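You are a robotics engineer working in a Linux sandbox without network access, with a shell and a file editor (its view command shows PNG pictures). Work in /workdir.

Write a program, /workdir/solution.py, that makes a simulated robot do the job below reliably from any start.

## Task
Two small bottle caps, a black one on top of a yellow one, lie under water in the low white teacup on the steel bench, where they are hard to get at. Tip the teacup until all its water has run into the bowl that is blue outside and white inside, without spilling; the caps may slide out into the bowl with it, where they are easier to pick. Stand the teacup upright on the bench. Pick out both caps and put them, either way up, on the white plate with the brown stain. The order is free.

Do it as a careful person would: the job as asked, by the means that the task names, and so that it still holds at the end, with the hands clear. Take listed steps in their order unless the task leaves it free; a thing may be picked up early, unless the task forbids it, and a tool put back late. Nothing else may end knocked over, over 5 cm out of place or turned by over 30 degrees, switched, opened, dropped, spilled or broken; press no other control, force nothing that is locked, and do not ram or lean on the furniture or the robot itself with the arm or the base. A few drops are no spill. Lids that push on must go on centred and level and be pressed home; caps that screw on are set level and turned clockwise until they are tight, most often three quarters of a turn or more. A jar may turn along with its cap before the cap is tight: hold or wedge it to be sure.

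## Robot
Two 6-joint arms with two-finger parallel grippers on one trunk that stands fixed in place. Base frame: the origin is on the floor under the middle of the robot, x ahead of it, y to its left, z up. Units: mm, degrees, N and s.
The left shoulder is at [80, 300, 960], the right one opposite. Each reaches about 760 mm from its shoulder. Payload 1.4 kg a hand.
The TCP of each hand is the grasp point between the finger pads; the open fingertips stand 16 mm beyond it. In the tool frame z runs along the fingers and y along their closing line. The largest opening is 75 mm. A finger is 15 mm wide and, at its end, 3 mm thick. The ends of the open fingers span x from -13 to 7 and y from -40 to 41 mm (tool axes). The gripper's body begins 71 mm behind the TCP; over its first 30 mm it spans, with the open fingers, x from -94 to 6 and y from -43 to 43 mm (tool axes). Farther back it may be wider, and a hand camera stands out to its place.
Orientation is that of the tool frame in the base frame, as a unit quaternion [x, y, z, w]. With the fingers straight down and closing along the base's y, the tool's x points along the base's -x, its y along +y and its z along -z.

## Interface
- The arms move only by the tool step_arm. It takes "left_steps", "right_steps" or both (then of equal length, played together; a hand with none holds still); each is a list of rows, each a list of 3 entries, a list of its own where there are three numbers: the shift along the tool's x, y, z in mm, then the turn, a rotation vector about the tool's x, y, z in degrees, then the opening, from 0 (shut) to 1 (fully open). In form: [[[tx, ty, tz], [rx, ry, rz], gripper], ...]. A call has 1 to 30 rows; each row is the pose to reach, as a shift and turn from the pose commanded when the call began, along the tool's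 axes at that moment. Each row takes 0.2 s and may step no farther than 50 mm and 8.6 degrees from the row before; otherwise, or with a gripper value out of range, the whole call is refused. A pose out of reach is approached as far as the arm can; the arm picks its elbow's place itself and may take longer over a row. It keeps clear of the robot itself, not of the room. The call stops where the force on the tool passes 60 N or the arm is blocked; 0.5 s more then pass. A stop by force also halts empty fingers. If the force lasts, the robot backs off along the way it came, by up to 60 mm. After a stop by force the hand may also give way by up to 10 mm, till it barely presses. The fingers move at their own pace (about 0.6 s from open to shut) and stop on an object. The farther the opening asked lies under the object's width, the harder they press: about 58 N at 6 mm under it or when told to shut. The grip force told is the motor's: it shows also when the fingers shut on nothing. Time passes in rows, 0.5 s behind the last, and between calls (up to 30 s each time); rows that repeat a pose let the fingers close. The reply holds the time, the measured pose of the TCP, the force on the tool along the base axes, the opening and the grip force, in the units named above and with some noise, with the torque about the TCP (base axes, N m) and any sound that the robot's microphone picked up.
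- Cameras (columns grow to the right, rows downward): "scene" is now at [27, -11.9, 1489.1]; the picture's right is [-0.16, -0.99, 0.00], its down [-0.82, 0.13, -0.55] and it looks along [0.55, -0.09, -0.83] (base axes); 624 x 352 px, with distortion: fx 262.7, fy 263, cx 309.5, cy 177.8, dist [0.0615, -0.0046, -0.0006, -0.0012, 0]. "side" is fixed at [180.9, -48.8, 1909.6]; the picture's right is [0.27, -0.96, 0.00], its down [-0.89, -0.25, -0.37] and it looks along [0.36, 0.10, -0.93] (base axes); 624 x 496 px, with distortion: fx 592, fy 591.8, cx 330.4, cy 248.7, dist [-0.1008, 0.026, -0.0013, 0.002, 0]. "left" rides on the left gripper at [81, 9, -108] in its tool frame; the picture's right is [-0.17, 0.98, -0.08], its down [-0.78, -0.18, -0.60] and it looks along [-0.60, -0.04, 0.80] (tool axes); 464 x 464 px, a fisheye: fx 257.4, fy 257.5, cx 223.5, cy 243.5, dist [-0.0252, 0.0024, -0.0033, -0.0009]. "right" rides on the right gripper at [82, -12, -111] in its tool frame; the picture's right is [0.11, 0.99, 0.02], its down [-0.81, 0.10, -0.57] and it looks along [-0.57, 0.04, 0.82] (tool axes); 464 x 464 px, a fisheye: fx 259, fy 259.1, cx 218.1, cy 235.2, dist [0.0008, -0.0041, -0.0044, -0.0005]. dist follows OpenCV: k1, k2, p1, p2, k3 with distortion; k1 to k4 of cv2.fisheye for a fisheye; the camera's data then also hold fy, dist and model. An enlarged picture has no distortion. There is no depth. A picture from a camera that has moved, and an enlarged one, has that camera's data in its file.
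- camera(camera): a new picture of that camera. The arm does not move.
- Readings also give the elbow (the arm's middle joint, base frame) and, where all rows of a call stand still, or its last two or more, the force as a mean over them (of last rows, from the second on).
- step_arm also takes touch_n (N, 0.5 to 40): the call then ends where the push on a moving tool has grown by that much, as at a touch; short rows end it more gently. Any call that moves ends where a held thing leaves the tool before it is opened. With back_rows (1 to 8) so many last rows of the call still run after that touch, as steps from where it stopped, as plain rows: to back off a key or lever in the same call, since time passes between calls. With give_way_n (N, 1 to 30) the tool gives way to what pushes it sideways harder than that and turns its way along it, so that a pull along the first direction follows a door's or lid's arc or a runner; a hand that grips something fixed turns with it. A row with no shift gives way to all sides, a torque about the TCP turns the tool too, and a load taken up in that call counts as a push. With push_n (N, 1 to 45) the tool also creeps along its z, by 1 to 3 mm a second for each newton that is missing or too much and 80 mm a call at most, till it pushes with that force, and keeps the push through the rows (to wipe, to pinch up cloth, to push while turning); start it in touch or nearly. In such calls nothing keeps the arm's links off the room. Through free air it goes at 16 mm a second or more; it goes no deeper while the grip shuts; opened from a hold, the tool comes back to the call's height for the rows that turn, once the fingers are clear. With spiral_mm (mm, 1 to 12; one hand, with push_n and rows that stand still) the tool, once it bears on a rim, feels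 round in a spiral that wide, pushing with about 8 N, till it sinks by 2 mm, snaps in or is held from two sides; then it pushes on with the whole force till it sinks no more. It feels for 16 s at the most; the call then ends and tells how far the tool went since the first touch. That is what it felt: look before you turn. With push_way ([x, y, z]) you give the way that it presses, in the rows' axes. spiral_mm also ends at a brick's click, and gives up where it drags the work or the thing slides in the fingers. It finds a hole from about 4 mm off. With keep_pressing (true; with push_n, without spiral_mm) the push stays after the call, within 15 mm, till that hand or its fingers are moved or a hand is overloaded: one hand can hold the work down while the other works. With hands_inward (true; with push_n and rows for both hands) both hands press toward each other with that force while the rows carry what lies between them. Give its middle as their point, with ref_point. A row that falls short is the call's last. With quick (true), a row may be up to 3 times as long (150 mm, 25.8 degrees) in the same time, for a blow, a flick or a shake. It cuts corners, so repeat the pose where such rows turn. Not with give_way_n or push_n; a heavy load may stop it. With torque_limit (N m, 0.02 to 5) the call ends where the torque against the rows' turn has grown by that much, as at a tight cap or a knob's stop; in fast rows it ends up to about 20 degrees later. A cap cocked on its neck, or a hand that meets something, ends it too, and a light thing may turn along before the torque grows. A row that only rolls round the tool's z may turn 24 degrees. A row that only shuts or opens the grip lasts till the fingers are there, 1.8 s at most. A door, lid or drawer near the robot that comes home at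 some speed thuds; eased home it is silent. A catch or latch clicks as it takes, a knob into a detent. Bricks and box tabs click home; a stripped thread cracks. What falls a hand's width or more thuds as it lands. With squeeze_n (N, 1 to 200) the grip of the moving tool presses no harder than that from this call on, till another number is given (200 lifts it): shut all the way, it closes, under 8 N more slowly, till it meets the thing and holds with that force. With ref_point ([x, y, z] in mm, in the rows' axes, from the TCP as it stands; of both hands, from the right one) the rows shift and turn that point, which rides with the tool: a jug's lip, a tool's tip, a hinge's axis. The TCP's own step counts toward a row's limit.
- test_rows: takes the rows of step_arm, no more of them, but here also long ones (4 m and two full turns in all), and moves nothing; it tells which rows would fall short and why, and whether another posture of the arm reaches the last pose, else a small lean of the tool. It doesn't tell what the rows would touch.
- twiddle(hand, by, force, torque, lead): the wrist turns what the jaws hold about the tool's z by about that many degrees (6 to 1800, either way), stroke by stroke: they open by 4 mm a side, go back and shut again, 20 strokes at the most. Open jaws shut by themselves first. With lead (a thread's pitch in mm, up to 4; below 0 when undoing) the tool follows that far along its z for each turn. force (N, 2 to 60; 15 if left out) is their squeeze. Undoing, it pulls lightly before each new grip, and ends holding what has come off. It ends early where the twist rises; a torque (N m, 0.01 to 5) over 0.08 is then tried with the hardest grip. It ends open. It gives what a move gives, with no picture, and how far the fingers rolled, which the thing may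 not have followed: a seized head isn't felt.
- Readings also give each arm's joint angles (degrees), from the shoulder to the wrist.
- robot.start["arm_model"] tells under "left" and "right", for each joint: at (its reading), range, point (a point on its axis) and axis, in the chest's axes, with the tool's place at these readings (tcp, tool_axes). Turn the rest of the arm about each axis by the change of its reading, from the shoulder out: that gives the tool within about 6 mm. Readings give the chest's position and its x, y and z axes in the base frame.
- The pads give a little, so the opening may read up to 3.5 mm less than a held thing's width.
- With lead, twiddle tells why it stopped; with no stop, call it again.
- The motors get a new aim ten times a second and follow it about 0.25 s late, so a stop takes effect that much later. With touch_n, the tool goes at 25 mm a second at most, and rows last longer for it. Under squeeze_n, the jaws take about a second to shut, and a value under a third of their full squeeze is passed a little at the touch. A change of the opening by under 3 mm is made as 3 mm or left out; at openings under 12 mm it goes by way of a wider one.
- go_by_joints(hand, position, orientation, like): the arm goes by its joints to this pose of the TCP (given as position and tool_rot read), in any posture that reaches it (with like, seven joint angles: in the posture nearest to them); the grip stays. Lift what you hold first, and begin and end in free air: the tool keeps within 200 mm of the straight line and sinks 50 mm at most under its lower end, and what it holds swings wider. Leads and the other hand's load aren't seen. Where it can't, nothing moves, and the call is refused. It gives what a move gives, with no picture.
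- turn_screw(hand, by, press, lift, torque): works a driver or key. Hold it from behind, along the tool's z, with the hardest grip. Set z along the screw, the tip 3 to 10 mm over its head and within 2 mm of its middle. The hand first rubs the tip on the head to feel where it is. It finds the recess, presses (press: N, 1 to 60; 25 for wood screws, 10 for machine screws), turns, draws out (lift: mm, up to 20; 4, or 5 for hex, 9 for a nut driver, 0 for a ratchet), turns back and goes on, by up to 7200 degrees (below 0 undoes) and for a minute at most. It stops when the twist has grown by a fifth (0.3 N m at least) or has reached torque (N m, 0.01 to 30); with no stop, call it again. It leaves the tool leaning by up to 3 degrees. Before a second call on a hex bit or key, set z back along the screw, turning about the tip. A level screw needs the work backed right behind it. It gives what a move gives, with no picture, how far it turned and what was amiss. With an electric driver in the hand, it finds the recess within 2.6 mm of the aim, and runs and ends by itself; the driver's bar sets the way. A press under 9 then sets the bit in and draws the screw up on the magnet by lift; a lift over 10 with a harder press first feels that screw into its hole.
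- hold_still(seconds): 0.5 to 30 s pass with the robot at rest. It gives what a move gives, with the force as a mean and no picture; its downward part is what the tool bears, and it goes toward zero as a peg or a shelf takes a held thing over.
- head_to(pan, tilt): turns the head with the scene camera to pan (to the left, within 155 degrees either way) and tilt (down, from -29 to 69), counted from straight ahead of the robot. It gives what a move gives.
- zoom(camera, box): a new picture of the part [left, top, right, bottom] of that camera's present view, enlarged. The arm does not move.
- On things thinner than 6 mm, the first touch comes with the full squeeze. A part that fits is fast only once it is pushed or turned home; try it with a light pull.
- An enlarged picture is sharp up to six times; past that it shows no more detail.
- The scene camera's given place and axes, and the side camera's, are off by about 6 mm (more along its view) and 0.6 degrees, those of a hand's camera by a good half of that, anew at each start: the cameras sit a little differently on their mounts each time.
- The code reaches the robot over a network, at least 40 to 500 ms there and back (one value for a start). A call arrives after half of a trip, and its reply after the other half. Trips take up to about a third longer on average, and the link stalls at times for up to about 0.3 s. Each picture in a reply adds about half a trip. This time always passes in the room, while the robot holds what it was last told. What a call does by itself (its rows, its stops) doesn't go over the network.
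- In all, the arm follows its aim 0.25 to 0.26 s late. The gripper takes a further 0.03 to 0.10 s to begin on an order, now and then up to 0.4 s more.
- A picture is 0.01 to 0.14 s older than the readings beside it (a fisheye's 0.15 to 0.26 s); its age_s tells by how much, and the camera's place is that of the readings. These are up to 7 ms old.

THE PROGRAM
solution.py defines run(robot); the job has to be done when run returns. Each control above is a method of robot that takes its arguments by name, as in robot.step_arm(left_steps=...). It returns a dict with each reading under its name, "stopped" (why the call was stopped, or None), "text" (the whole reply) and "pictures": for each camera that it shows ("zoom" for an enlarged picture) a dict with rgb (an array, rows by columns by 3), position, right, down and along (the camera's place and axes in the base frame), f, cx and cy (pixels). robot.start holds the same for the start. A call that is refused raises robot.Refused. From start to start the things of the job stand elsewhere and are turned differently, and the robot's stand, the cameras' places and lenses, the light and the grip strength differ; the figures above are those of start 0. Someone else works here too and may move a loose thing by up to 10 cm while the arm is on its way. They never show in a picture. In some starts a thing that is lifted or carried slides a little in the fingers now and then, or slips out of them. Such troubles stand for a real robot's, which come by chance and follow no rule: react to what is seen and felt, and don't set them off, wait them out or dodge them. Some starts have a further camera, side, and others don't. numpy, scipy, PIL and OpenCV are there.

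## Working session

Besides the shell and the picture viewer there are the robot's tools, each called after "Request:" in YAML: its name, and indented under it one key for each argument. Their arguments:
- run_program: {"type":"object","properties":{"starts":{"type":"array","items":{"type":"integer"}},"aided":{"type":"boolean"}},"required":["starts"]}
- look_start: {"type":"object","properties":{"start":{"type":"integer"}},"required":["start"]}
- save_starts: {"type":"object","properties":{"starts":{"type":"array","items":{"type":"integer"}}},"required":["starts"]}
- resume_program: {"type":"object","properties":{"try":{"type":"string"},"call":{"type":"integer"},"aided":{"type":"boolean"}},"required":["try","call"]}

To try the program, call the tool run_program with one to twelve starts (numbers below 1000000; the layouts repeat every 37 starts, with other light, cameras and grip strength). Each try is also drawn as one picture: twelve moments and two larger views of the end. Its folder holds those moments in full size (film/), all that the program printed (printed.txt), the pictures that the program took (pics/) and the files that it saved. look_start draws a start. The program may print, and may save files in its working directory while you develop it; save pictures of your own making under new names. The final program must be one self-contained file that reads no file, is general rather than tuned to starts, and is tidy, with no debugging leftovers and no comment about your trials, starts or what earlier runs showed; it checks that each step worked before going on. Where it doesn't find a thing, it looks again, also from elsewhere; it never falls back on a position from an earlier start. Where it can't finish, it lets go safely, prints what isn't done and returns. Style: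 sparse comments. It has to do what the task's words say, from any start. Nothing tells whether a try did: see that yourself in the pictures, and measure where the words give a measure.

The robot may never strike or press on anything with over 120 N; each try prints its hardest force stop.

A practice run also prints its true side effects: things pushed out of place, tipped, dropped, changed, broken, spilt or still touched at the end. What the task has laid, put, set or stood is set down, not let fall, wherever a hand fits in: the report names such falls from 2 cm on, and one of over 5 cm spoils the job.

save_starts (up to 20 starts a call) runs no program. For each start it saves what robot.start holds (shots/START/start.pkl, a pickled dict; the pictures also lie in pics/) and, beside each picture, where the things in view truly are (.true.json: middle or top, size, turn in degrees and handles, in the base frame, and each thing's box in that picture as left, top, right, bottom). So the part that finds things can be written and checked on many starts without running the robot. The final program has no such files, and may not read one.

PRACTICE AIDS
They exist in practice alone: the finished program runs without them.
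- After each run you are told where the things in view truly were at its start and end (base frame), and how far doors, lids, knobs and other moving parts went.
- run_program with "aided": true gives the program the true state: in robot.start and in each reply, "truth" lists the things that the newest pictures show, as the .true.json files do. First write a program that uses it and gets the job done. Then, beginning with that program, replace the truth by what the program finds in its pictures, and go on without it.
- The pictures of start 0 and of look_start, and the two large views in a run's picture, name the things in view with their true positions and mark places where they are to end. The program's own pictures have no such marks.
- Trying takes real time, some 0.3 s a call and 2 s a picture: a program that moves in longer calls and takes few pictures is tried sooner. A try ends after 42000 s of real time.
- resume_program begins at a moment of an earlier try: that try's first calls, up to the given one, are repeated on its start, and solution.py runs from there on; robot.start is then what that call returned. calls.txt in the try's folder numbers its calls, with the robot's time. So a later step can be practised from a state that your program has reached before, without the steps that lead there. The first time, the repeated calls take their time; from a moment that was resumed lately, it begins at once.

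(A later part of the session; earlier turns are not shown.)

```bash
cd /workdir; ls dev runs; wc -l dev/p*.py; cat dev/build.sh
```

```text
dev:
base.py
build.sh
dbg.py
exp.py
lib.py
mont.py
obs.pkl
old1
p1_geom.py
p2_vis.py
p3_arm.py
p4_job.py
p5_cup.py
p6_caps.py
t1.py
t10.py
t11.py
t12.py
t13.py
t14.py
t15.py
t2.py
t3.py
t4.py
t5.py
t6.py
t7.py
t8.py
t9.py
tab.py
vis.py

runs:
003_start0
004_start0
005_start0
006_start0
006_start11
006_start5
006_start6
007_start0
008_start0
008_start11
008_start5
009_start0
009_start11
009_start5
010_start0
011_start0
012_start0
013_start0
013_start11
013_start5
014_start0
014_start21
014_start3
014_start34
014_start4
014_start6
  149 dev/p1_geom.py
  276 dev/p2_vis.py
  209 dev/p3_arm.py
  157 dev/p4_job.py
  144 dev/p5_cup.py
  200 dev/p6_caps.py
 1135 total
#!/bin/bash
cd /workdir/dev
if [ "$1" = final ]; then cat p[0-9]_*.py | grep -v '#DBG' > ../solution.py; else cat p[0-9]_*.py dbg.py $1 > ../solution.py; fi
python3 -m py_compile ../solution.py; rm -rf ../__pycache__
```

```bash
cd /workdir/dev; cat p1_geom.py p2_vis.py
```

```text
"""Empty the teacup into the bowl, stand it back on the bench and lay both bottle caps on the plate."""
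from collections import namedtuple

import cv2
import numpy as np
from scipy.interpolate import PchipInterpolator
from scipy.optimize import least_squares
from scipy.spatial.transform import Rotation

UP = np.array([0., 0., 1.])


class Trouble(Exception):
    """A step could not be done."""


# ---------------------------------------------------------------- geometry

def unit(v):
    v = np.asarray(v, float)
    return v / np.maximum(np.linalg.norm(v, axis=-1, keepdims=True), 1e-12)


def spin(vector):
    return Rotation.from_rotvec(vector, degrees=True).as_matrix()


def turn(axis, degrees):
    return spin(unit(axis) * np.asarray(degrees, float)[..., None])


def rotvec(R):
    return Rotation.from_matrix(R).as_rotvec(degrees=True)


def heading(degrees):
    a = np.radians(degrees)
    return np.stack([np.cos(a), np.sin(a), np.zeros_like(a)], -1)


def ring(n):
    return heading(np.arange(n) * 360 / n)


def azimuth(v):
    return np.degrees(np.arctan2(v[1], v[0]))


def apart(a, b):
    return np.abs((a - b + 180) % 360 - 180)


def angle(a, b):
    return np.degrees(np.arccos(np.clip(unit(a) @ unit(b), -1, 1)))


def flat_distance(a, b):
    return np.linalg.norm((a - b)[..., :2], axis=-1)


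def align(a, b):
    """The shortest turn that takes direction a to direction b."""
    return turn(np.cross(a, b) + [1e-9, 0, 0], angle(a, b))


def tool(az, lean):
    """Fingers down, leant by `lean` toward the heading `az`, the camera behind them."""
    return turn(UP, az) @ turn([0, 1, 0], -lean) @ np.diag([-1., 1., -1.])


def placed(points, p, R):
    """Points of the tool at each of a row of poses."""
    return p[:, None] + points @ R.transpose(0, 2, 1)


def grid(*axes):
    return np.stack(np.meshgrid(*axes, indexing='ij'), -1).reshape(-1, len(axes)).astype(float)


FINGER = [(4, 16), (-3, 16), (6, 5), (7, -10), (7, -25), (7, -40), (7, -52),
          (-14, 6), (-27, -6), (-40, -17), (-52, -27), (-72, -36), (-90, -40), (-90, -52)]
TIP, PAD = np.array([4., 0., 16.]), np.array([-1., 0., 10.5])


def finger_points(gap, side):
    return np.array([(x, side * (gap / 2 + k * (3 + 0.37 * (16 - z))), z) for x, z in FINGER for k in (0, 1)])


def body_points(camera):
    plate = grid([-94, -69, -44, -19, 6], [-45, -22, 0, 22, 45], [-55, -80])
    barrel = [ring(8) * r + [-44, 0, z] for r, z in ((31, -105), (31, -130), (42, -166), (42, -200))]
    stalk = np.linspace([-15, 0, -125], camera, 5)
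    return np.concatenate([plate, *barrel, stalk, camera + grid([-16, 16], [-14, 14], [-20, 10])])


# ---------------------------------------------------------------- things

class Vessel:
    """A round vessel: outer wall as (height, radius), inner face as (radius, height), and where its rim was last seen."""

    def __init__(self, name, wall, inside, rim, lip):
        self.name, self.rim, self.lip = name, rim, lip
        self.height, self.radius = wall[-1]
        self.wall = PchipInterpolator(*np.array(wall, float).T)
        self.inside = np.array(inside, float).T
        self.top = self.surveyed = self.view = None

    def level(self, P):
        """The height of the inner face under each point."""
        return self.top[2] - self.height + np.interp(flat_distance(P, self.top), *self.inside)

    def overlap(self, P, margin):
        """How far each point has to rise to pass `margin` clear of the vessel."""
        r = np.arange(0, self.radius + 0.5, 0.5)
        rho = np.arange(0, self.radius + margin + 2, 0.5)
        d2 = margin ** 2 - (rho[:, None] - r) ** 2
        roof = np.where(d2 >= 0, np.interp(r, *self.inside) + np.sqrt(np.abs(d2)), -999).max(1)
        return self.top[2] - self.height + np.interp(flat_distance(P, self.top), rho, roof) - P[..., 2]


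def teacup():
    return Vessel('teacup', [(0, 24), (4, 24.5), (12, 30.3), (20, 36), (28, 39.5), (36, 41), (46, 42.2), (62, 43)],
                  [(0, 12), (16, 14), (28, 19), (36, 28), (39, 40), (40.4, 62), (43, 62)], 41.7, 1.3)


def blue_bowl():
    return Vessel('bowl', [(0, 36.5), (6, 37.5), (12, 46), (22, 56.3), (35, 64.8), (50, 70.8), (68, 74.5)],
                  [(0, 9), (32, 10), (42, 15), (52, 23), (61, 35), (68, 50), (72, 68), (74.5, 68)], 72.8, 0.6)


def white_plate():
    return Vessel('plate', [(0, 58), (20, 99.3)], [(0, 8), (58, 9), (99.3, 20)], 98.3, 1.0)


HANDLE = np.array([(50, -7), (57, -7), (63, -12), (66, -20), (63, -29), (55, -36)], float)


def cup_points(cup, handle):
    """The teacup's outside, from the middle of its rim."""
    wall = [ring(16) * cup.wall(h) + UP * (h - cup.height) for h in (0, 20, 36, cup.height)]
    loop = [heading(handle + a) * (HANDLE[:, :1] + 3) + UP * HANDLE[:, 1:] for a in (-8, 8)]
    return np.concatenate(wall + loop)


CAP_RADIUS, CAP_HEIGHT = 15.5, 12.5
COLOURS = ('black', 'yellow')
Cap = namedtuple('Cap', 'colour place fullness covered vessel')


# ---------------------------------------------------------------- pictures

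class View:
    def __init__(self, picture):
        self.rgb = np.ascontiguousarray(picture['rgb'])
        self.h, self.w = self.rgb.shape[:2]
        self.p = np.array(picture['position'], float)
        self.R = np.array([picture['right'], picture['down'], picture['along']], float).T
        self.f = np.array([picture['f'], picture.get('fy', picture['f'])], float)
        self.c = np.array([picture['cx'], picture['cy']], float)
        self.k = picture.get('dist')
        self.fisheye = self.k is not None and picture.get('model') == 'fisheye'
        self.soft = cv2.GaussianBlur(self.rgb.astype(np.float32), (0, 0), 0.9)
        self.hidden = np.zeros((self.h, self.w), np.uint8)
        if self.fisheye:
            y, x = np.mgrid[:self.h, :self.w]
            self.hidden[np.hypot(x - self.c[0], y - self.c[1]) > 1.03 * self.f[0]] = 1

    def project(self, P):
        X, k = (np.asarray(P, float) - self.p) @ self.R, self.k
        if self.fisheye:
            r = np.maximum(np.hypot(X[..., 0], X[..., 1]), 1e-9)
            t = np.arctan2(r, X[..., 2])
            t2 = np.minimum(t * t, 2.0)
            u = X[..., :2] * (t * (1 + t2 * (k[0] + t2 * (k[1] + t2 * (k[2] + t2 * k[3])))) / r)[..., None]
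        else:
            u = X[..., :2] / np.maximum(X[..., 2:], 1.0)
            if k is not None:
                x, y = u[..., 0], u[..., 1]
                r2 = np.minimum(x * x + y * y, 4.0)
                g = 1 + r2 * (k[0] + r2 * (k[1] + r2 * k[4]))
                u = np.stack([x * g + 2 * k[2] * x * y + k[3] * (r2 + 2 * x * x),
                              y * g + 2 * k[3] * x * y + k[2] * (r2 + 2 * y * y)], -1)
        return np.clip(u * self.f + self.c, -9000, 9000)

    def scale(self, P):
        """Pixels to a millimetre at P."""
        d = np.asarray(P) - self.p
        return self.f[0] / (np.linalg.norm(d) if self.fisheye else max(d @ self.R[:, 2], 1.0))

    def hide(self, P, grow=0.025):
        """Marks the convex body with corners P as blocking the view."""
        P = (P[:, None] + P[None]).reshape(-1, 3) / 2
        P = P[(P - self.p) @ self.R[:, 2] > 5]
        if len(P) > 2:
            hull = cv2.convexHull(self.project(P).astype(np.int32))
            cv2.fillConvexPoly(self.hidden, hull, 1)
            cv2.polylines(self.hidden, [hull], True, 1, int(2 * grow * self.f[0]) + 1)

    def visible(self, px):
        x, y = px[..., 0], px[..., 1]
        inside = (x > 2) & (y > 2) & (x < self.w - 3) & (y < self.h - 3)
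        return inside & (self.hidden[np.clip(y, 0, self.h - 1).astype(int), np.clip(x, 0, self.w - 1).astype(int)] == 0)

    def colours(self, P):
        px = self.project(P).reshape(1, -1, 2)
        return sample(self.soft, px)[0][self.visible(px)[0]]


def sample(image, px):
    px = px.astype(np.float32)
    return cv2.remap(image, px[..., 0], px[..., 1], cv2.INTER_LINEAR, borderMode=cv2.BORDER_REPLICATE)


def finger_shift(view, p, R, gap):
    """How well the fingers' outline is seen, and how far it lies off its place in the tool's axes."""
    edge = ([(4, 3.3 + 0.17 * d, 16 - d, 0, 1, 0) for d in range(3, 24, 3)]
            + [(-3 - 1.1 * d, 0.05 * d, 16 - d, 0, -1, 0) for d in range(4, 32, 4)]
            + [(4, y, 16, 0.85, 0, 0.5) for y in (1, 1.6, 2.3)])
    edge = np.array(edge) + [0, gap / 2, 0, 0, 0, 0]
    P, N = np.split(np.concatenate([edge, edge * [1, -1, 1, 1, -1, 1]]), 2, 1)
    grey, F, best = np.log(view.soft.mean(2) + 25), align(UP, R.T @ (p - view.p)), np.zeros(3)
    for step in (1, 0.25):
        s = np.arange(-8, 9) * step
        shifts = best + grid(s, s, 2 * s) @ F.T
        outside, inside = (sample(grey, view.project(p + (shifts[:, None] + P + k * N) @ R.T)) for k in (0.6, -0.6))
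        fits = np.tanh((outside - inside) / 0.3).mean(1)
        best = shifts[fits.argmax()]
    return fits.max(), best


def outline(vessel, eye):
    """Edge points, their normals and the sign of their contrast (0: either), seen from `eye`, in the rim's frame."""
    out = ring(72)
    core = out * vessel.rim - UP * vessel.lip
    N = unit(np.cross(np.cross(UP, out), eye - core))
    near = out @ eye > vessel.rim
    if eye[2] < 0.08 * np.linalg.norm(eye):
        upper = near if eye[2] < 0 else ~near
        N = N * np.sign(N[:, 2:])
        parts = [((core + N * vessel.lip)[upper], N[upper], 0)]
    else:
        parts = [(core + N * vessel.lip, N, 0)]
        if vessel.name == 'teacup':
            parts.append(((core - N * vessel.lip)[near], N[near], 1))
    if vessel.name != 'plate':
        h = np.linspace(9, vessel.height - 3, 120)
        r, slope, z = vessel.wall(h), vessel.wall(h, 1), h - vessel.height
        c = (r + slope * (eye[2] - z)) / max(np.hypot(*eye[:2]), 1e-6)
        ok = np.flatnonzero(np.cumprod(np.abs(c[::-1]) < 1)[::-1])
        for side in (-1, 1) if len(ok) > 1 else ():
            o = heading(azimuth(eye) + side * np.degrees(np.arccos(c[ok])))
            P = o * r[ok, None] + UP * z[ok, None]
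            run = np.r_[0, np.cumsum(np.linalg.norm(np.diff(P, axis=0), axis=1))]
            pick = np.unique(np.searchsorted(run, np.arange(0, run[-1], vessel.rim / 14)))
            parts.append((P[pick], unit(o - UP * slope[ok, None])[pick], 0))
    return (np.concatenate([p for p, _, _ in parts]), np.concatenate([n for _, n, _ in parts]),
            np.concatenate([np.full(len(p), s) for p, _, s in parts]))


def nearest_edges(view, px, normals, sign, reach):
    """Offset and contrast of the strongest edge along each normal."""
    s = np.arange(-reach - 1, reach + 1.01, 0.5)
    v = np.log(sample(view.soft, px[:, None] + normals[:, None] * s[:, None]) + 25)
    d, s = v[:, 4:] - v[:, :-4], s[2:-2]
    g = np.where(sign[:, None] == 0, np.sqrt((d * d).mean(-1)), np.maximum(d.mean(-1) * sign[:, None], 0))
    k = (g * (1 - 0.5 * (s / reach) ** 2)).argmax(1)
    return s[k], g[np.arange(len(k)), k] * view.visible(px) * (np.abs(s[k]) < reach)


def fit_vessel(view, vessel, top, axis, tilt, reaches=(5, 3, 2, 1.5, 1.5)):
    """Draws the outline onto the picture's edges; gives the share of it that is borne out, the rim's middle and the axis."""
    B, leant, share = align(UP, axis), np.zeros(2), 0.0
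    for mm in reaches:
        P, N, sign = outline(vessel, (view.p - top) @ B)
        px, scale = view.project(top + P @ B.T), view.scale(top)
        n = unit(view.project(top + (P + N) @ B.T) - px)
        reach = int(np.clip(round(mm * scale), 2, 40))
        offset, contrast = nearest_edges(view, px, n, sign, reach)
        weight = np.sqrt(np.clip(contrast / 0.05, 0, 1))

        def misfit(x):
            moved = view.project(top + x[:3] + P @ (B @ spin([x[3], x[4], 0])).T)
            return np.r_[weight * (((moved - px) * n).sum(1) - offset), (leant + x[3:]) / tilt, x[:3] / 100]

        x = least_squares(misfit, np.zeros(5), loss='soft_l1', f_scale=max(0.5, reach / 6), max_nfev=12).x
        top, B, leant = top + x[:3], B @ spin([x[3], x[4], 0]), leant + x[3:]
        good = (contrast > 0.025) & (np.abs(offset) <= max(1.0, 0.7 * scale))
        share = good.sum() / max(view.visible(px).sum(), 0.55 * len(px))
    return share, top, B[:, 2]


def rim_scores(view, radius, tops, blur, axis=UP):
    """How well a circle about each of `tops` follows edges."""
    sigma = float(np.clip(blur * view.scale(tops.mean(0)), 1, 12))
    grey = np.log(cv2.GaussianBlur(view.rgb[..., :2].mean(2, dtype=np.float32), (0, 0), sigma) + 25)
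    slope = np.dstack([cv2.Sobel(grey, -1, 1, 0), cv2.Sobel(grey, -1, 0, 1)]) * (sigma / 3.2)
    slope /= np.linalg.norm(slope, axis=2, keepdims=True) + 0.06
    circle, scores = ring(40) @ align(UP, axis).T * radius, []
    for part in np.array_split(tops, 1 + len(tops) // 8000):
        px = view.project(part[:, None] + circle)
        t = unit(np.roll(px, 1, 1) - np.roll(px, -1, 1))
        g, seen = sample(slope, px), view.visible(px)
        s = np.abs(g[..., 0] * t[..., 1] - g[..., 1] * t[..., 0]) - np.abs((g * t).sum(-1))
        scores.append((s * seen).sum(1) / np.maximum(seen.sum(1), 26))
    return np.concatenate(scores)


def find_near(view, vessel, top, span, tilt):
    """The best fit within `span` of a guess, across the line of sight."""
    F = align(UP, top - view.p)
    steps = np.arange(-span, span + 1, 3.0)
    tops = top + grid(steps, steps, np.linspace(-0.07, 0.07, 5) * np.linalg.norm(top - view.p)) @ F.T
    fits = []
    for lean in (-4, 0, 4) if tilt > 2 else (0,):
        a = turn(np.cross(F[:, 2], UP), lean) @ UP
        fits.append(fit_vessel(view, vessel, tops[rim_scores(view, vessel.rim + vessel.lip, tops, 1.5, a).argmax()], a, tilt))
    return max(fits, key=lambda fit: fit[0])


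def peaks(places, scores, count, spacing):
    scores, found = scores.copy(), []
    for _ in range(count):
        k = scores.argmax()
        found.append((scores[k], places[k]))
        scores[flat_distance(places, places[k]) < spacing] = -9
    return found


def warmth(colours):
    """Red against blue."""
    return np.log((colours[..., 0] + 15) / (colours[..., 2] + 15))


def looks_right(view, vessel, top, axis=UP):
    """Checks the colours that tell the three vessels from other round things."""
    B = align(UP, axis)
    disc = np.concatenate([ring(36) * vessel.rim * k for k in (0.8, 0.88, 0.95)])
    white = view.colours(top + disc @ B.T)
    if len(white) < 20:
        return False
    white = np.percentile(white, 70, axis=0)
    if white.mean() < 0.8 * np.median(view.soft.mean(2)):
        return False
    if vessel.name == 'plate':
        stain = view.colours(top + (grid(np.arange(-36, 37, 3), np.arange(-36, 37, 3), [-11])) @ B.T)
        return len(stain) < 400 or np.percentile(warmth(stain), 97) > warmth(white) + 0.15
    toward = heading(azimuth((view.p - top) @ B) + np.arange(-60, 61, 5))
    wall = view.colours(top + np.concatenate([toward * vessel.wall(vessel.height - d) - UP * d for d in (2, 8, 14, 20)]) @ B.T)
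    if len(wall) < 10:
        return True
    blue = np.percentile(warmth(wall), 30) < warmth(white) - 0.3
    return blue == (vessel.name == 'bowl')


def handle_azimuth(view, cup):
    angles = np.arange(0, 360, 3.0)
    out = heading(angles)[:, None]
    middle = cup.top + out * HANDLE[:, :1] + UP * HANDLE[:, 1:]
    across = np.cross(UP, out) * 11
    grey = np.log(view.soft.mean(2) + 25)
    mid, left, right = (sample(grey, view.project(middle + k * across)) for k in (0, 1, -1))
    body = cv2.convexHull(view.project(cup.top + cup_points(cup, 0)[:64]).astype(np.float32))
    clear = np.array([[cv2.pointPolygonTest(body, (float(x), float(y)), True) < -3 * view.scale(cup.top) for x, y in row]
                      for row in view.project(middle)])
    ridge = np.maximum(np.minimum(mid - left, mid - right), 0.5 * np.minimum(left - mid, right - mid))
    score = (np.maximum(ridge, 0) * clear).sum(1)
    return angles[(score + np.roll(score, 1) + np.roll(score, -1)).argmax()]


def cap_masks(view, P, vessel):
    """Which of the level grid of points P look black and which yellow, against their surroundings."""
    px = view.project(P)
    seen = view.visible(px)
    if vessel is not None:
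        at_rim = P + (view.p - P) * (vessel.top[2] - P[0, 0, 2]) / (view.p[2] - P[0, 0, 2])
        seen &= flat_distance(at_rim, vessel.top) < vessel.rim - 3
    colour, plain = np.log(sample(view.soft, px) + 8), seen
    for _ in range(3):
        mean = cv2.GaussianBlur(np.dstack([colour * plain[..., None], plain]).astype(np.float32), (0, 0), 20)
        r, g, b = np.moveaxis(colour - mean[..., :3] / np.maximum(mean[..., 3:], 1e-6), -1, 0)
        plain = seen & (g > -0.25) & (g - b < 0.2)
    return {'black': seen & (np.maximum(r, b) < -0.48) & (np.abs(r - b) < 0.35),
            'yellow': seen & (g - b > 0.45) & (r - g < 0.35 * (g - b))}


def solid(mask):
    """The mask with its holes filled and its thin parts gone."""
    mask = cv2.morphologyEx(mask.astype(np.uint8), cv2.MORPH_CLOSE, np.ones((3, 3)))
    cv2.drawContours(mask, cv2.findContours(mask, cv2.RETR_EXTERNAL, cv2.CHAIN_APPROX_SIMPLE)[0], -1, 1, -1)
    return cv2.morphologyEx(mask, cv2.MORPH_OPEN, cv2.getStructuringElement(cv2.MORPH_ELLIPSE, (5, 5)))


def find_caps(view, middle, span, vessel=None):
    """The caps within `span` of a point and at its height, in a vessel or on the bench; the most complete first."""
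    steps = np.arange(-span, span + 1)
    P = middle + grid(steps, steps, [0]).reshape(len(steps), -1, 3)
    masks, caps = cap_masks(view, P, vessel), []
    blobs = {colour: solid(mask) for colour, mask in masks.items()}
    count, groups = cv2.connectedComponents(cv2.dilate(blobs['black'] | blobs['yellow'], np.ones((3, 3))))
    for colour, other in (COLOURS, COLOURS[::-1]):
        cells = np.argwhere(blobs[colour])
        for group in range(1, count):
            blob = cells[groups[tuple(cells.T)] == group].astype(np.int32)
            if len(blob) < 130:
                continue
            (i, j), radius = cv2.minEnclosingCircle(blob)
            place = middle + [i - span, j - span, 0]
            stretch = CAP_HEIGHT * flat_distance(place, view.p) / (view.p[2] - place[2])
            if 11 < radius < CAP_RADIUS + stretch / 2 + 5:
                hull = cv2.fillConvexPoly(np.zeros(groups.shape, np.uint8), cv2.convexHull(blob), 1).T > 0
                fullness = len(blob) / (CAP_RADIUS * (np.pi * CAP_RADIUS + 1.5 * stretch))
                caps.append(Cap(colour, place, fullness, masks[other][hull].mean(), vessel))
    return sorted(caps, key=lambda cap: -cap.fullness)


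def water_tint(view, cup):
    """The strength of the blue-green line that water draws on the teacup's far wall."""
    away = heading(azimuth(cup.top - view.p) + np.arange(-60, 61, 5))
    tints = []
    for height in np.arange(14, cup.height - 1):
        wall = view.colours(cup.top + away * np.interp(height, *cup.inside[::-1]) + UP * (height - cup.height))
        tints.append(-np.median(warmth(wall)) if len(wall) else np.nan)
    return np.nanmax(tints) - np.nanmax(tints[-8:])
```

```bash
cd /workdir/dev; cat p3_arm.py p4_job.py
```

```text
# ---------------------------------------------------------------- arms

class Kinematics:
    """Forward and closed-form inverse kinematics from the robot's arm model."""

    def __init__(self, model, chest):
        used = [j for j, axis in enumerate(model['axis']) if any(axis)]
        self.at, self.range, self.axes = (np.array(model[k], float)[used] for k in ('at', 'range', 'axis'))
        self.points = P = np.array(model['point'], float)[used] + chest
        self.tcp = np.array(model['tcp']) + chest
        self.R = spin(rotvec(np.array(model['tool_axes'], float).T))
        A = self.axes
        wrist = P[5] + A[5] * ((P[4] - P[5]) @ A[5])
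        self.wrist = self.R.T @ (wrist - self.tcp)
        self.hub = np.array([P[0, 0], P[0, 1], P[1, 2]])
        self.lengths = np.linalg.norm(np.diff([self.hub, P[1], P[2], P[3], wrist], axis=0), axis=1)
        self.sign = np.sign([A[0, 2], 1, 1, 1, A[4] @ np.cross(wrist - P[3], A[1]), A[5] @ self.R[:, 2]])
        self.zero = np.zeros(6)
        self.zero = self.at - self.joints(self.tcp, self.R)

    def joints(self, p, R):
        l0, l1, l2, l3 = self.lengths
        w = p + R @ self.wrist - self.hub
        a1 = np.arctan2(w[..., 1], w[..., 0])
        out = heading(np.degrees(a1))
        x, y, z = np.moveaxis(np.einsum('...i,...ij->...j', np.cross(UP, out), R), -1, 0)
        pitch = np.arctan2(-R[..., 2, 2], (R[..., :, 2] * out).sum(-1))
        r = (w * out).sum(-1) - l0 - l3 * np.cos(pitch)
        h = -w[..., 2] - l3 * np.sin(pitch)
        c = (r * r + h * h - l1 * l1 - l2 * l2) / (2 * l1 * l2)
        a3 = np.arccos(np.clip(c, -1, 1)) - np.maximum(c - 1, 0)
        a2 = np.arctan2(h, r) - np.arctan2(l2 * np.sin(a3), l1 + l2 * np.cos(a3))
        q = np.stack([a1, a2, a3, pitch - a2 - a3, np.arcsin(np.clip(z, -1, 1)), np.arctan2(x, y)], -1)
        return self.zero + self.sign * np.degrees(q)

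    def pose(self, q):
        p, R = self.tcp, self.R
        for j in range(5, -1, -1):
            M = turn(self.axes[j], q[..., j] - self.at[j])
            p, R = self.points[j] + (M @ (p - self.points[j])[..., None])[..., 0], M @ R
        return p, R


def spaced(poses, speed, spin_rate):
    """Rows along a chain of poses, easing in and out, at no more than these mm and degrees a row."""
    P = np.array([p for p, _ in poses])
    turns = np.array([rotvec(b @ a.T) for (_, a), (_, b) in zip(poses, poses[1:])])
    cost = np.maximum(np.linalg.norm(np.diff(P, axis=0), axis=1) / speed, np.linalg.norm(turns, axis=1) / spin_rate)
    run = np.r_[0, np.cumsum(cost + 1e-6)]
    n = int(np.ceil(run[-1])) + 2
    pace = np.minimum(np.minimum(np.arange(1, n + 1), np.arange(n, 0, -1)), 3)
    rows = []
    for s in np.interp(np.cumsum(pace) / pace.sum() * run[-1], run, np.arange(len(run))):
        i = min(int(s), len(turns) - 1)
        rows.append((P[i] + (P[i + 1] - P[i]) * (s - i), spin(turns[i] * (s - i)) @ poses[i][1]))
    return rows


# Degrees by which each joint usually trails its command, falling and rising.
LAG = np.array([[-0.25, -0.65, -0.55, -0.35, -0.25, -0.22], [0.15, 0.65, 0.4, 0.3, 0.2, 0.22]])


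class Arm:
    """An arm whose poses are corrected for the joints' offsets and whose commands run ahead of their friction."""

    def __init__(self, robot, side):
        self.robot, self.side = robot, side
        self.kin = Kinematics(robot.start['arm_model'][side], np.array(robot.start['chest position'], float))
        self.offsets, self.origin, self.sightings = np.zeros(6), np.zeros(3), []
        self.mount, self.mount_fit = np.zeros(3), 0.45
        self.lag = LAG.copy()
        self.load = None
        self.read(robot.start)
        self.sent = self.reading
        self.opening = float(np.clip(self.gap, 0, 75))
        self.camera = self.R.T @ (robot.start['pictures'][side]['position'] - self.p)
        self.view(robot.start['pictures'][side])

    def read(self, reply):
        self.reading = (np.array(reply[self.side + '_position'], float), Rotation.from_quat(reply[self.side + '_tool_rot']).as_matrix())
        self.q = self.kin.joints(*self.reading)
        self.p, self.R = self.pose(self.q)
        self.gap = reply[self.side + '_finger_gap']

    def pose(self, q):
        p, R = self.kin.pose(q + self.offsets)
        return p + self.origin, R

    def joints(self, p, R):
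        return self.kin.joints(p - self.origin, R) - self.offsets

    def margin(self, p, R):
        """Degrees left to the nearest joint end; a nearly straight elbow or wrist counts as an end."""
        q, (low, high) = self.joints(p, R), self.kin.range.T
        return np.minimum(q - low - [0, 0, 24, 0, 9, 0], high - q - [0, 0, 0, 0, 9, 0]).min(-1)

    def azimuth(self, p):
        return azimuth(p - self.kin.hub)

    def shape(self, gap):
        return np.concatenate([finger_points(gap, -1), finger_points(gap, 1), body_points(self.camera)])

    def has_crept(self, picture):
        p, R = self.reading
        return np.linalg.norm(p + R @ self.camera - picture['position']) > 0.9

    def view(self, picture):
        """A picture of this hand's camera, set at its corrected place, with the gripper masked."""
        view, (p, R) = View(picture), self.reading
        view.p, view.R = self.p + self.R @ R.T @ (view.p - p), self.R @ R.T @ view.R
        if view.fisheye and self.gap > 60 and self.mount_fit < 0.8:
            fit, shift = finger_shift(view, self.p, self.R, self.gap)
            dbg('mount', self.side, float(fit), shift)  #DBG
            if fit > self.mount_fit:
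                self.mount, self.mount_fit = -shift, fit
        view.p = view.p + self.R @ self.mount
        for part in (finger_points(self.gap, -1), finger_points(self.gap, 1), grid([-96, 9], [-52, 52], [-60, -82]),
                     grid([-74, -14], [-28, 28], [-82, -150])):
            view.hide(self.p + part @ self.R.T)
        return view

    def calibrate(self, top, axis, surveyed):
        """Fits the joints' offsets so that all vessels seen so far stand upright at their surveyed places; gives `top` corrected."""
        self.sightings.append((self.q, self.R.T @ (top - self.p), self.R.T @ axis, surveyed))
        q, tops, axes, places = map(np.array, zip(*self.sightings))

        def misfit(x):
            p, R = self.kin.pose(q + x[:6])
            off = p + x[6:] + (R @ tops[..., None])[..., 0] - places
            tilt = np.degrees((R @ axes[..., None])[:, :2, 0])
            return np.r_[off.ravel() / 3.5, tilt.ravel() / 1.2, x / [1.2, 1.2, 1.2, 2, 2.5, 2.5, 8, 8, 8]]

        x = least_squares(misfit, np.r_[self.offsets, self.origin], loss='soft_l1', f_scale=1.5).x
        self.offsets, self.origin = x[:6], x[6:]
        self.p, self.R = self.pose(self.q)
        dbg('     cal', x, 'res', self.p + self.R @ tops[-1] - surveyed, np.degrees(self.R @ axes[-1])[:2])  #DBG
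        return self.p + self.R @ tops[-1]

    def sag(self, q):
        """What each joint needs in addition to bear the teacup, whose middle is at `load` in the tool's axes."""
        if self.load is None:
            return 0
        p, R = self.kin.pose(q + np.eye(7, 6))
        z = (p + R @ self.load)[:, 2]
        return (z[:6] - z[6]) * [0, 0.075, 0.085, 0.55, 0.65, 0.65]

    def play(self, commands, **options):
        """Sends commanded poses as one call; false if the arm was stopped or fell short."""
        p0, R0 = self.sent
        rows = [[(R0.T @ (p - p0)).tolist(), rotvec(R0.T @ R).tolist(), self.opening / 75] for p, R in commands]
        reply = self.robot.step_arm(**{self.side + '_steps': rows}, **options)
        self.read(reply)
        self.last = reply  #DBG
        whole = not reply['stopped'] and 'out of reach' not in reply['text']
        self.sent = commands[-1] if whole else self.reading
        return whole

    def follow(self, poses, speed=30, spin_rate=6, touching=False):
        """Moves through the poses; unless they end in touch with something, learns how far each joint lags."""
        rows = spaced([(self.p, self.R)] + list(poses), speed, spin_rate)
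        lead, goal, each = self.kin.joints(*self.sent) - self.q - self.sag(self.q), self.q, np.arange(6)
        rising, moved, commands = np.zeros(6, int), np.zeros(6, bool), []
        for row in rows + rows[-1:]:
            q = self.joints(*row)
            going = np.abs(q - goal) > 0.08
            rising, goal, moved = np.where(going, q > goal, rising), np.where(going, q, goal), moved | going
            lead = lead + moved * np.clip(self.lag[rising, each] - lead, -0.6, 0.6)
            commands.append(self.kin.pose(q + lead + self.sag(q)))
        whole = all(self.play(commands[i:i + 30]) for i in range(0, len(commands), 30))
        if whole and not touching:
            self.lag[rising, each] += 0.6 * moved * (q - self.q)
            self.lag = np.clip(self.lag, LAG - 0.5, LAG + 0.5)
        dbg_move(self, *rows[-1])  #DBG
        dbg_joints(self, rising, moved, touching)  #DBG
        return whole

    def move(self, p, R, speed=12, touching=False):
        return self.follow([(p, R)], speed, 4, touching)

    def lower(self, p, R, above, touching=False):
        """Comes down on a pose with a halt `above` it; false if the hand doesn't get there."""
        if not self.move(p + UP * above, R, 9) or not self.move(p, R, 5, touching):
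            return False
        if np.linalg.norm(self.p - p) > 3:
            self.move(p, R, 3, touching)
        return np.linalg.norm(self.p - p) < 9

    def raised(self, p, R, z):
        """The pose lifted to height z, leant outward as far as the wrist needs."""
        out = heading(self.azimuth(p))
        back, lean = grid([0, 15, 30, 55, 90], [0, 4, 8, 12, 16, 20, 25, -8, -16]).T
        p, R = np.r_[p[:2], max(p[2], z)] - out * back[:, None], turn(np.cross(out, UP), lean) @ R
        k = np.minimum(self.margin(p, R), 3).argmax()
        return p[k], R[k]

    def arc(self, start, end):
        """Poses on the way that the joints take when they all turn evenly."""
        a, b = self.joints(*start), self.joints(*end)
        return list(zip(*self.pose(np.linspace(a, b, 3 + int(np.abs(a - b).max() / 4))[1:-1]))) + [end]

    def wait(self, rows, **options):
        return self.play([self.sent] * rows, **options)

    def grip(self, opening, rows=4, squeeze=200):
        self.opening = float(opening)
        self.wait(rows, squeeze_n=squeeze)
        dbg_move(self, self.p, self.R)  #DBG


# ---------------------------------------------------------------- the job

class Job:
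    def __init__(self, robot):
        self.robot = robot
        self.arm, self.idle = Arm(robot, 'right'), Arm(robot, 'left')
        self.cup, self.bowl, self.plate = self.vessels = teacup(), blue_bowl(), white_plate()
        self.bench = self.handle = self.first_view = None
        self.grasp = self.held = self.cap_source = None
        self.undone = ['the teacup is not emptied'] + ['the %s cap is not on the plate' % colour for colour in COLOURS]

    # ------------------------------------------------------------ looking

    def picture(self, camera, box=None):
        arm = self.arm
        for again in (True, True, False):
            if box is None:
                picture = self.robot.camera(camera=camera)['pictures'][camera]
            else:
                picture = self.robot.zoom(camera=camera, box=[int(v) for v in box])['pictures']['zoom']
            if camera == 'scene':
                return View(picture)
            if not again or not arm.has_crept(picture):
                break
            arm.wait(1)
        view = arm.view(picture)
        if self.held is not None:
            view.hide(arm.p + self.held_points() @ arm.R.T)
        return view

    def zoom(self, camera, whole, middle, radius):
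        """An enlarged picture of a ball, cut from the view `whole`."""
        px = whole.project(middle + ring(12) @ align(UP, middle - whole.p).T * radius)
        low = np.clip(px.min(0), 0, [whole.w - 24, whole.h - 24])
        return self.picture(camera, [*low, *np.clip(px.max(0), low + 22, [whole.w - 1, whole.h - 1])])

    def head_views(self):
        """Whole and enlarged pictures of the bench, with the head turned one way after another."""
        for pan, tilt in ((-8, 52), (-28, 50), (14, 50), (-8, 42)):
            self.robot.head_to(pan=pan, tilt=tilt)
            whole = self.picture('scene')
            yield whole, self.picture('scene', np.outer([0.19, 0.81], [whole.w, whole.h]).ravel())

    def survey(self, vessels):
        """Finds vessels with the head camera."""
        for whole, wide in self.head_views():
            self.first_view = self.first_view or wide
            vessels = [vessel for vessel in vessels if not self.spot(vessel, whole, wide)]
            if not vessels:
                return
        raise Trouble('the %s is not to be seen' % vessels[0].name)

    def survey_all(self):
        for arm in (self.arm, self.idle):
            self.park(arm)
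        self.survey([self.plate, self.bowl, self.cup])

    def spot(self, vessel, whole, wide):
        found = []
        for level in self.arm.kin.hub[2] - np.arange(50, 180, 20) if self.bench is None else [self.bench]:
            tops = grid(np.arange(270, 840, 4), np.arange(-580, 440, 4), [level + vessel.height])
            found += peaks(tops, rim_scores(wide, vessel.radius, tops, 2), 4, 30)
        found = [top for score, top in sorted(found, key=lambda f: -f[0]) if score > 0.3 and looks_right(wide, vessel, top)]
        for top in found[:3]:
            view = self.zoom('scene', whole, top - UP * vessel.height / 3, vessel.radius + 40)
            share, top, _ = find_near(view, vessel, top, 9, 0.6)
            dbg_fit('spot', view, vessel, share, top, UP)  #DBG
            bench = top[2] - vessel.height if self.bench is None else self.bench
            if share > 0.58 and abs(top[2] - vessel.height - bench) < 22 and looks_right(view, vessel, top):
                vessel.top = vessel.surveyed = view.p + (top - view.p) * (bench + vessel.height - view.p[2]) / (top - view.p)[2]
                self.bench, vessel.view = bench, view
                if vessel is self.cup:
                    self.handle = handle_azimuth(view, vessel)
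                return True
        return False

    def sight(self, vessel):
        """Measures a vessel with the hand's camera, which shares the errors of the arm's readings."""
        arm, whole = self.arm, self.picture(self.arm.side)
        slack = 33 if len(arm.sightings) < 2 else 18
        around = vessel.top + grid(np.arange(-120, 121, 4), np.arange(-120, 121, 4), [0])
        for _, guess in [(1, vessel.top)] + peaks(around, rim_scores(whole, vessel.radius, around, 3), 2, 25):
            view = self.zoom(arm.side, whole, guess - UP * 20, vessel.radius + 40) if vessel is self.cup else whole
            share, top, axis = find_near(view, vessel, guess, slack, 4)
            dbg_fit('sight', view, vessel, share, top, axis)  #DBG
            if share > 0.7 and angle(axis, UP) < 0.4 * slack and abs(top[2] - vessel.top[2]) < 0.8 * slack:
                if vessel.surveyed is None or flat_distance(top, vessel.surveyed) > slack:
                    vessel.surveyed = np.r_[top[:2], self.bench + vessel.height]
                p, R = arm.p, arm.R
                vessel.top, vessel.view = arm.calibrate(top, axis, vessel.surveyed), view
                view.p, view.R = arm.p + arm.R @ R.T @ (view.p - p), arm.R @ R.T @ view.R
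                return True
        return False

    def approach(self, vessel, go, search=None):
        """Calls `go` until the hand's camera finds the vessel where that move took it to be."""
        for _ in range(4):
            planned = vessel.top
            arrived = go()
            if not self.sight(vessel):
                (search or self.survey_all)()
            elif arrived and flat_distance(vessel.top, planned) < 22:
                return
        raise Trouble('the hand does not get to the %s' % vessel.name)

    def look_down(self, place):
        """Brings the hand's camera as nearly over a place as the arm allows."""
        arm = self.arm
        az = arm.azimuth(place)
        back, high, lean, roll = grid(np.arange(0, 301, 20), np.arange(205, 326, 20), np.arange(0, 71, 7), [0, -75, 75, -105, 105]).T
        R = tool(az, lean) @ turn(UP, roll)
        eye = np.c_[place[:2] - heading(az)[:2] * back[:, None], self.bench + high]
        p, sight_line = eye - R @ arm.camera, unit(place - eye)
        slant = np.degrees(np.arccos(-sight_line[:, 2]))
        aside = np.degrees(np.arccos(np.minimum((sight_line * (R @ unit([-0.2, 0, 1]))).sum(1), 1)))
        cost = 0.5 * slant + 2 * np.maximum(slant - 32, 0) + 0.08 * high + 2 * np.maximum(aside - 12, 0) + 0.2 * np.abs(roll)
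        cost[(arm.margin(p, R) < 4) | (p[:, 2] < self.bench + 125)] = np.inf
        return self.travel(p[cost.argmin()], R[cost.argmin()])

    def look_into(self, vessel):
        self.approach(vessel, lambda: self.look_down(vessel.top))

    def caps_in(self, vessel, view, least=0.0):
        caps = find_caps(view, np.r_[vessel.top[:2], vessel.level(vessel.top) + 9], int(vessel.radius), vessel)
        caps = [cap for cap in caps if cap.fullness > least and flat_distance(cap.place, vessel.top) < 0.8 * vessel.radius]
        dbg_caps(self, vessel.name, view, caps)  #DBG
        return list({cap.colour: cap for cap in caps[::-1]}.values())

    # ------------------------------------------------------------ moving about

    def overlap(self, P, margin, but=None):
        """How far a set of points has to rise to be clear of the bench and the vessels."""
        need = self.bench + margin - P[..., 2]
        for vessel in self.vessels:
            if vessel is not but and not (vessel is self.cup and self.held is not None):
                need = np.maximum(need, vessel.overlap(P, margin))
        return need.max(-1)

    def travel(self, p, R, speed=30):
        """Goes to a pose over the top of whatever stands between."""
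        arm = self.arm
        shape = arm.shape(max(arm.gap, arm.opening))
        for z in self.bench + np.arange(30, 230, 10):
            a, b = arm.raised(arm.p, arm.R, z), arm.raised(p, R, z)
            way = [a] + arm.arc(a, b)
            if self.overlap(np.array([q + shape @ Q.T for q, Q in way]), 22).max() <= 0:
                break
        return arm.follow(way + [(p, R)], speed)

    def park(self, arm):
        az = 52 * np.sign(arm.kin.hub[1])
        pose = (arm.kin.hub + heading(az) * 280 + UP * 80, tool(az, 15))
        for _ in range(2):
            if np.linalg.norm(arm.p - pose[0]) > 40:
                high = arm.raised(arm.p, arm.R, arm.kin.hub[2] + 55)
                arm.follow([high] + arm.arc(high, pose))
```

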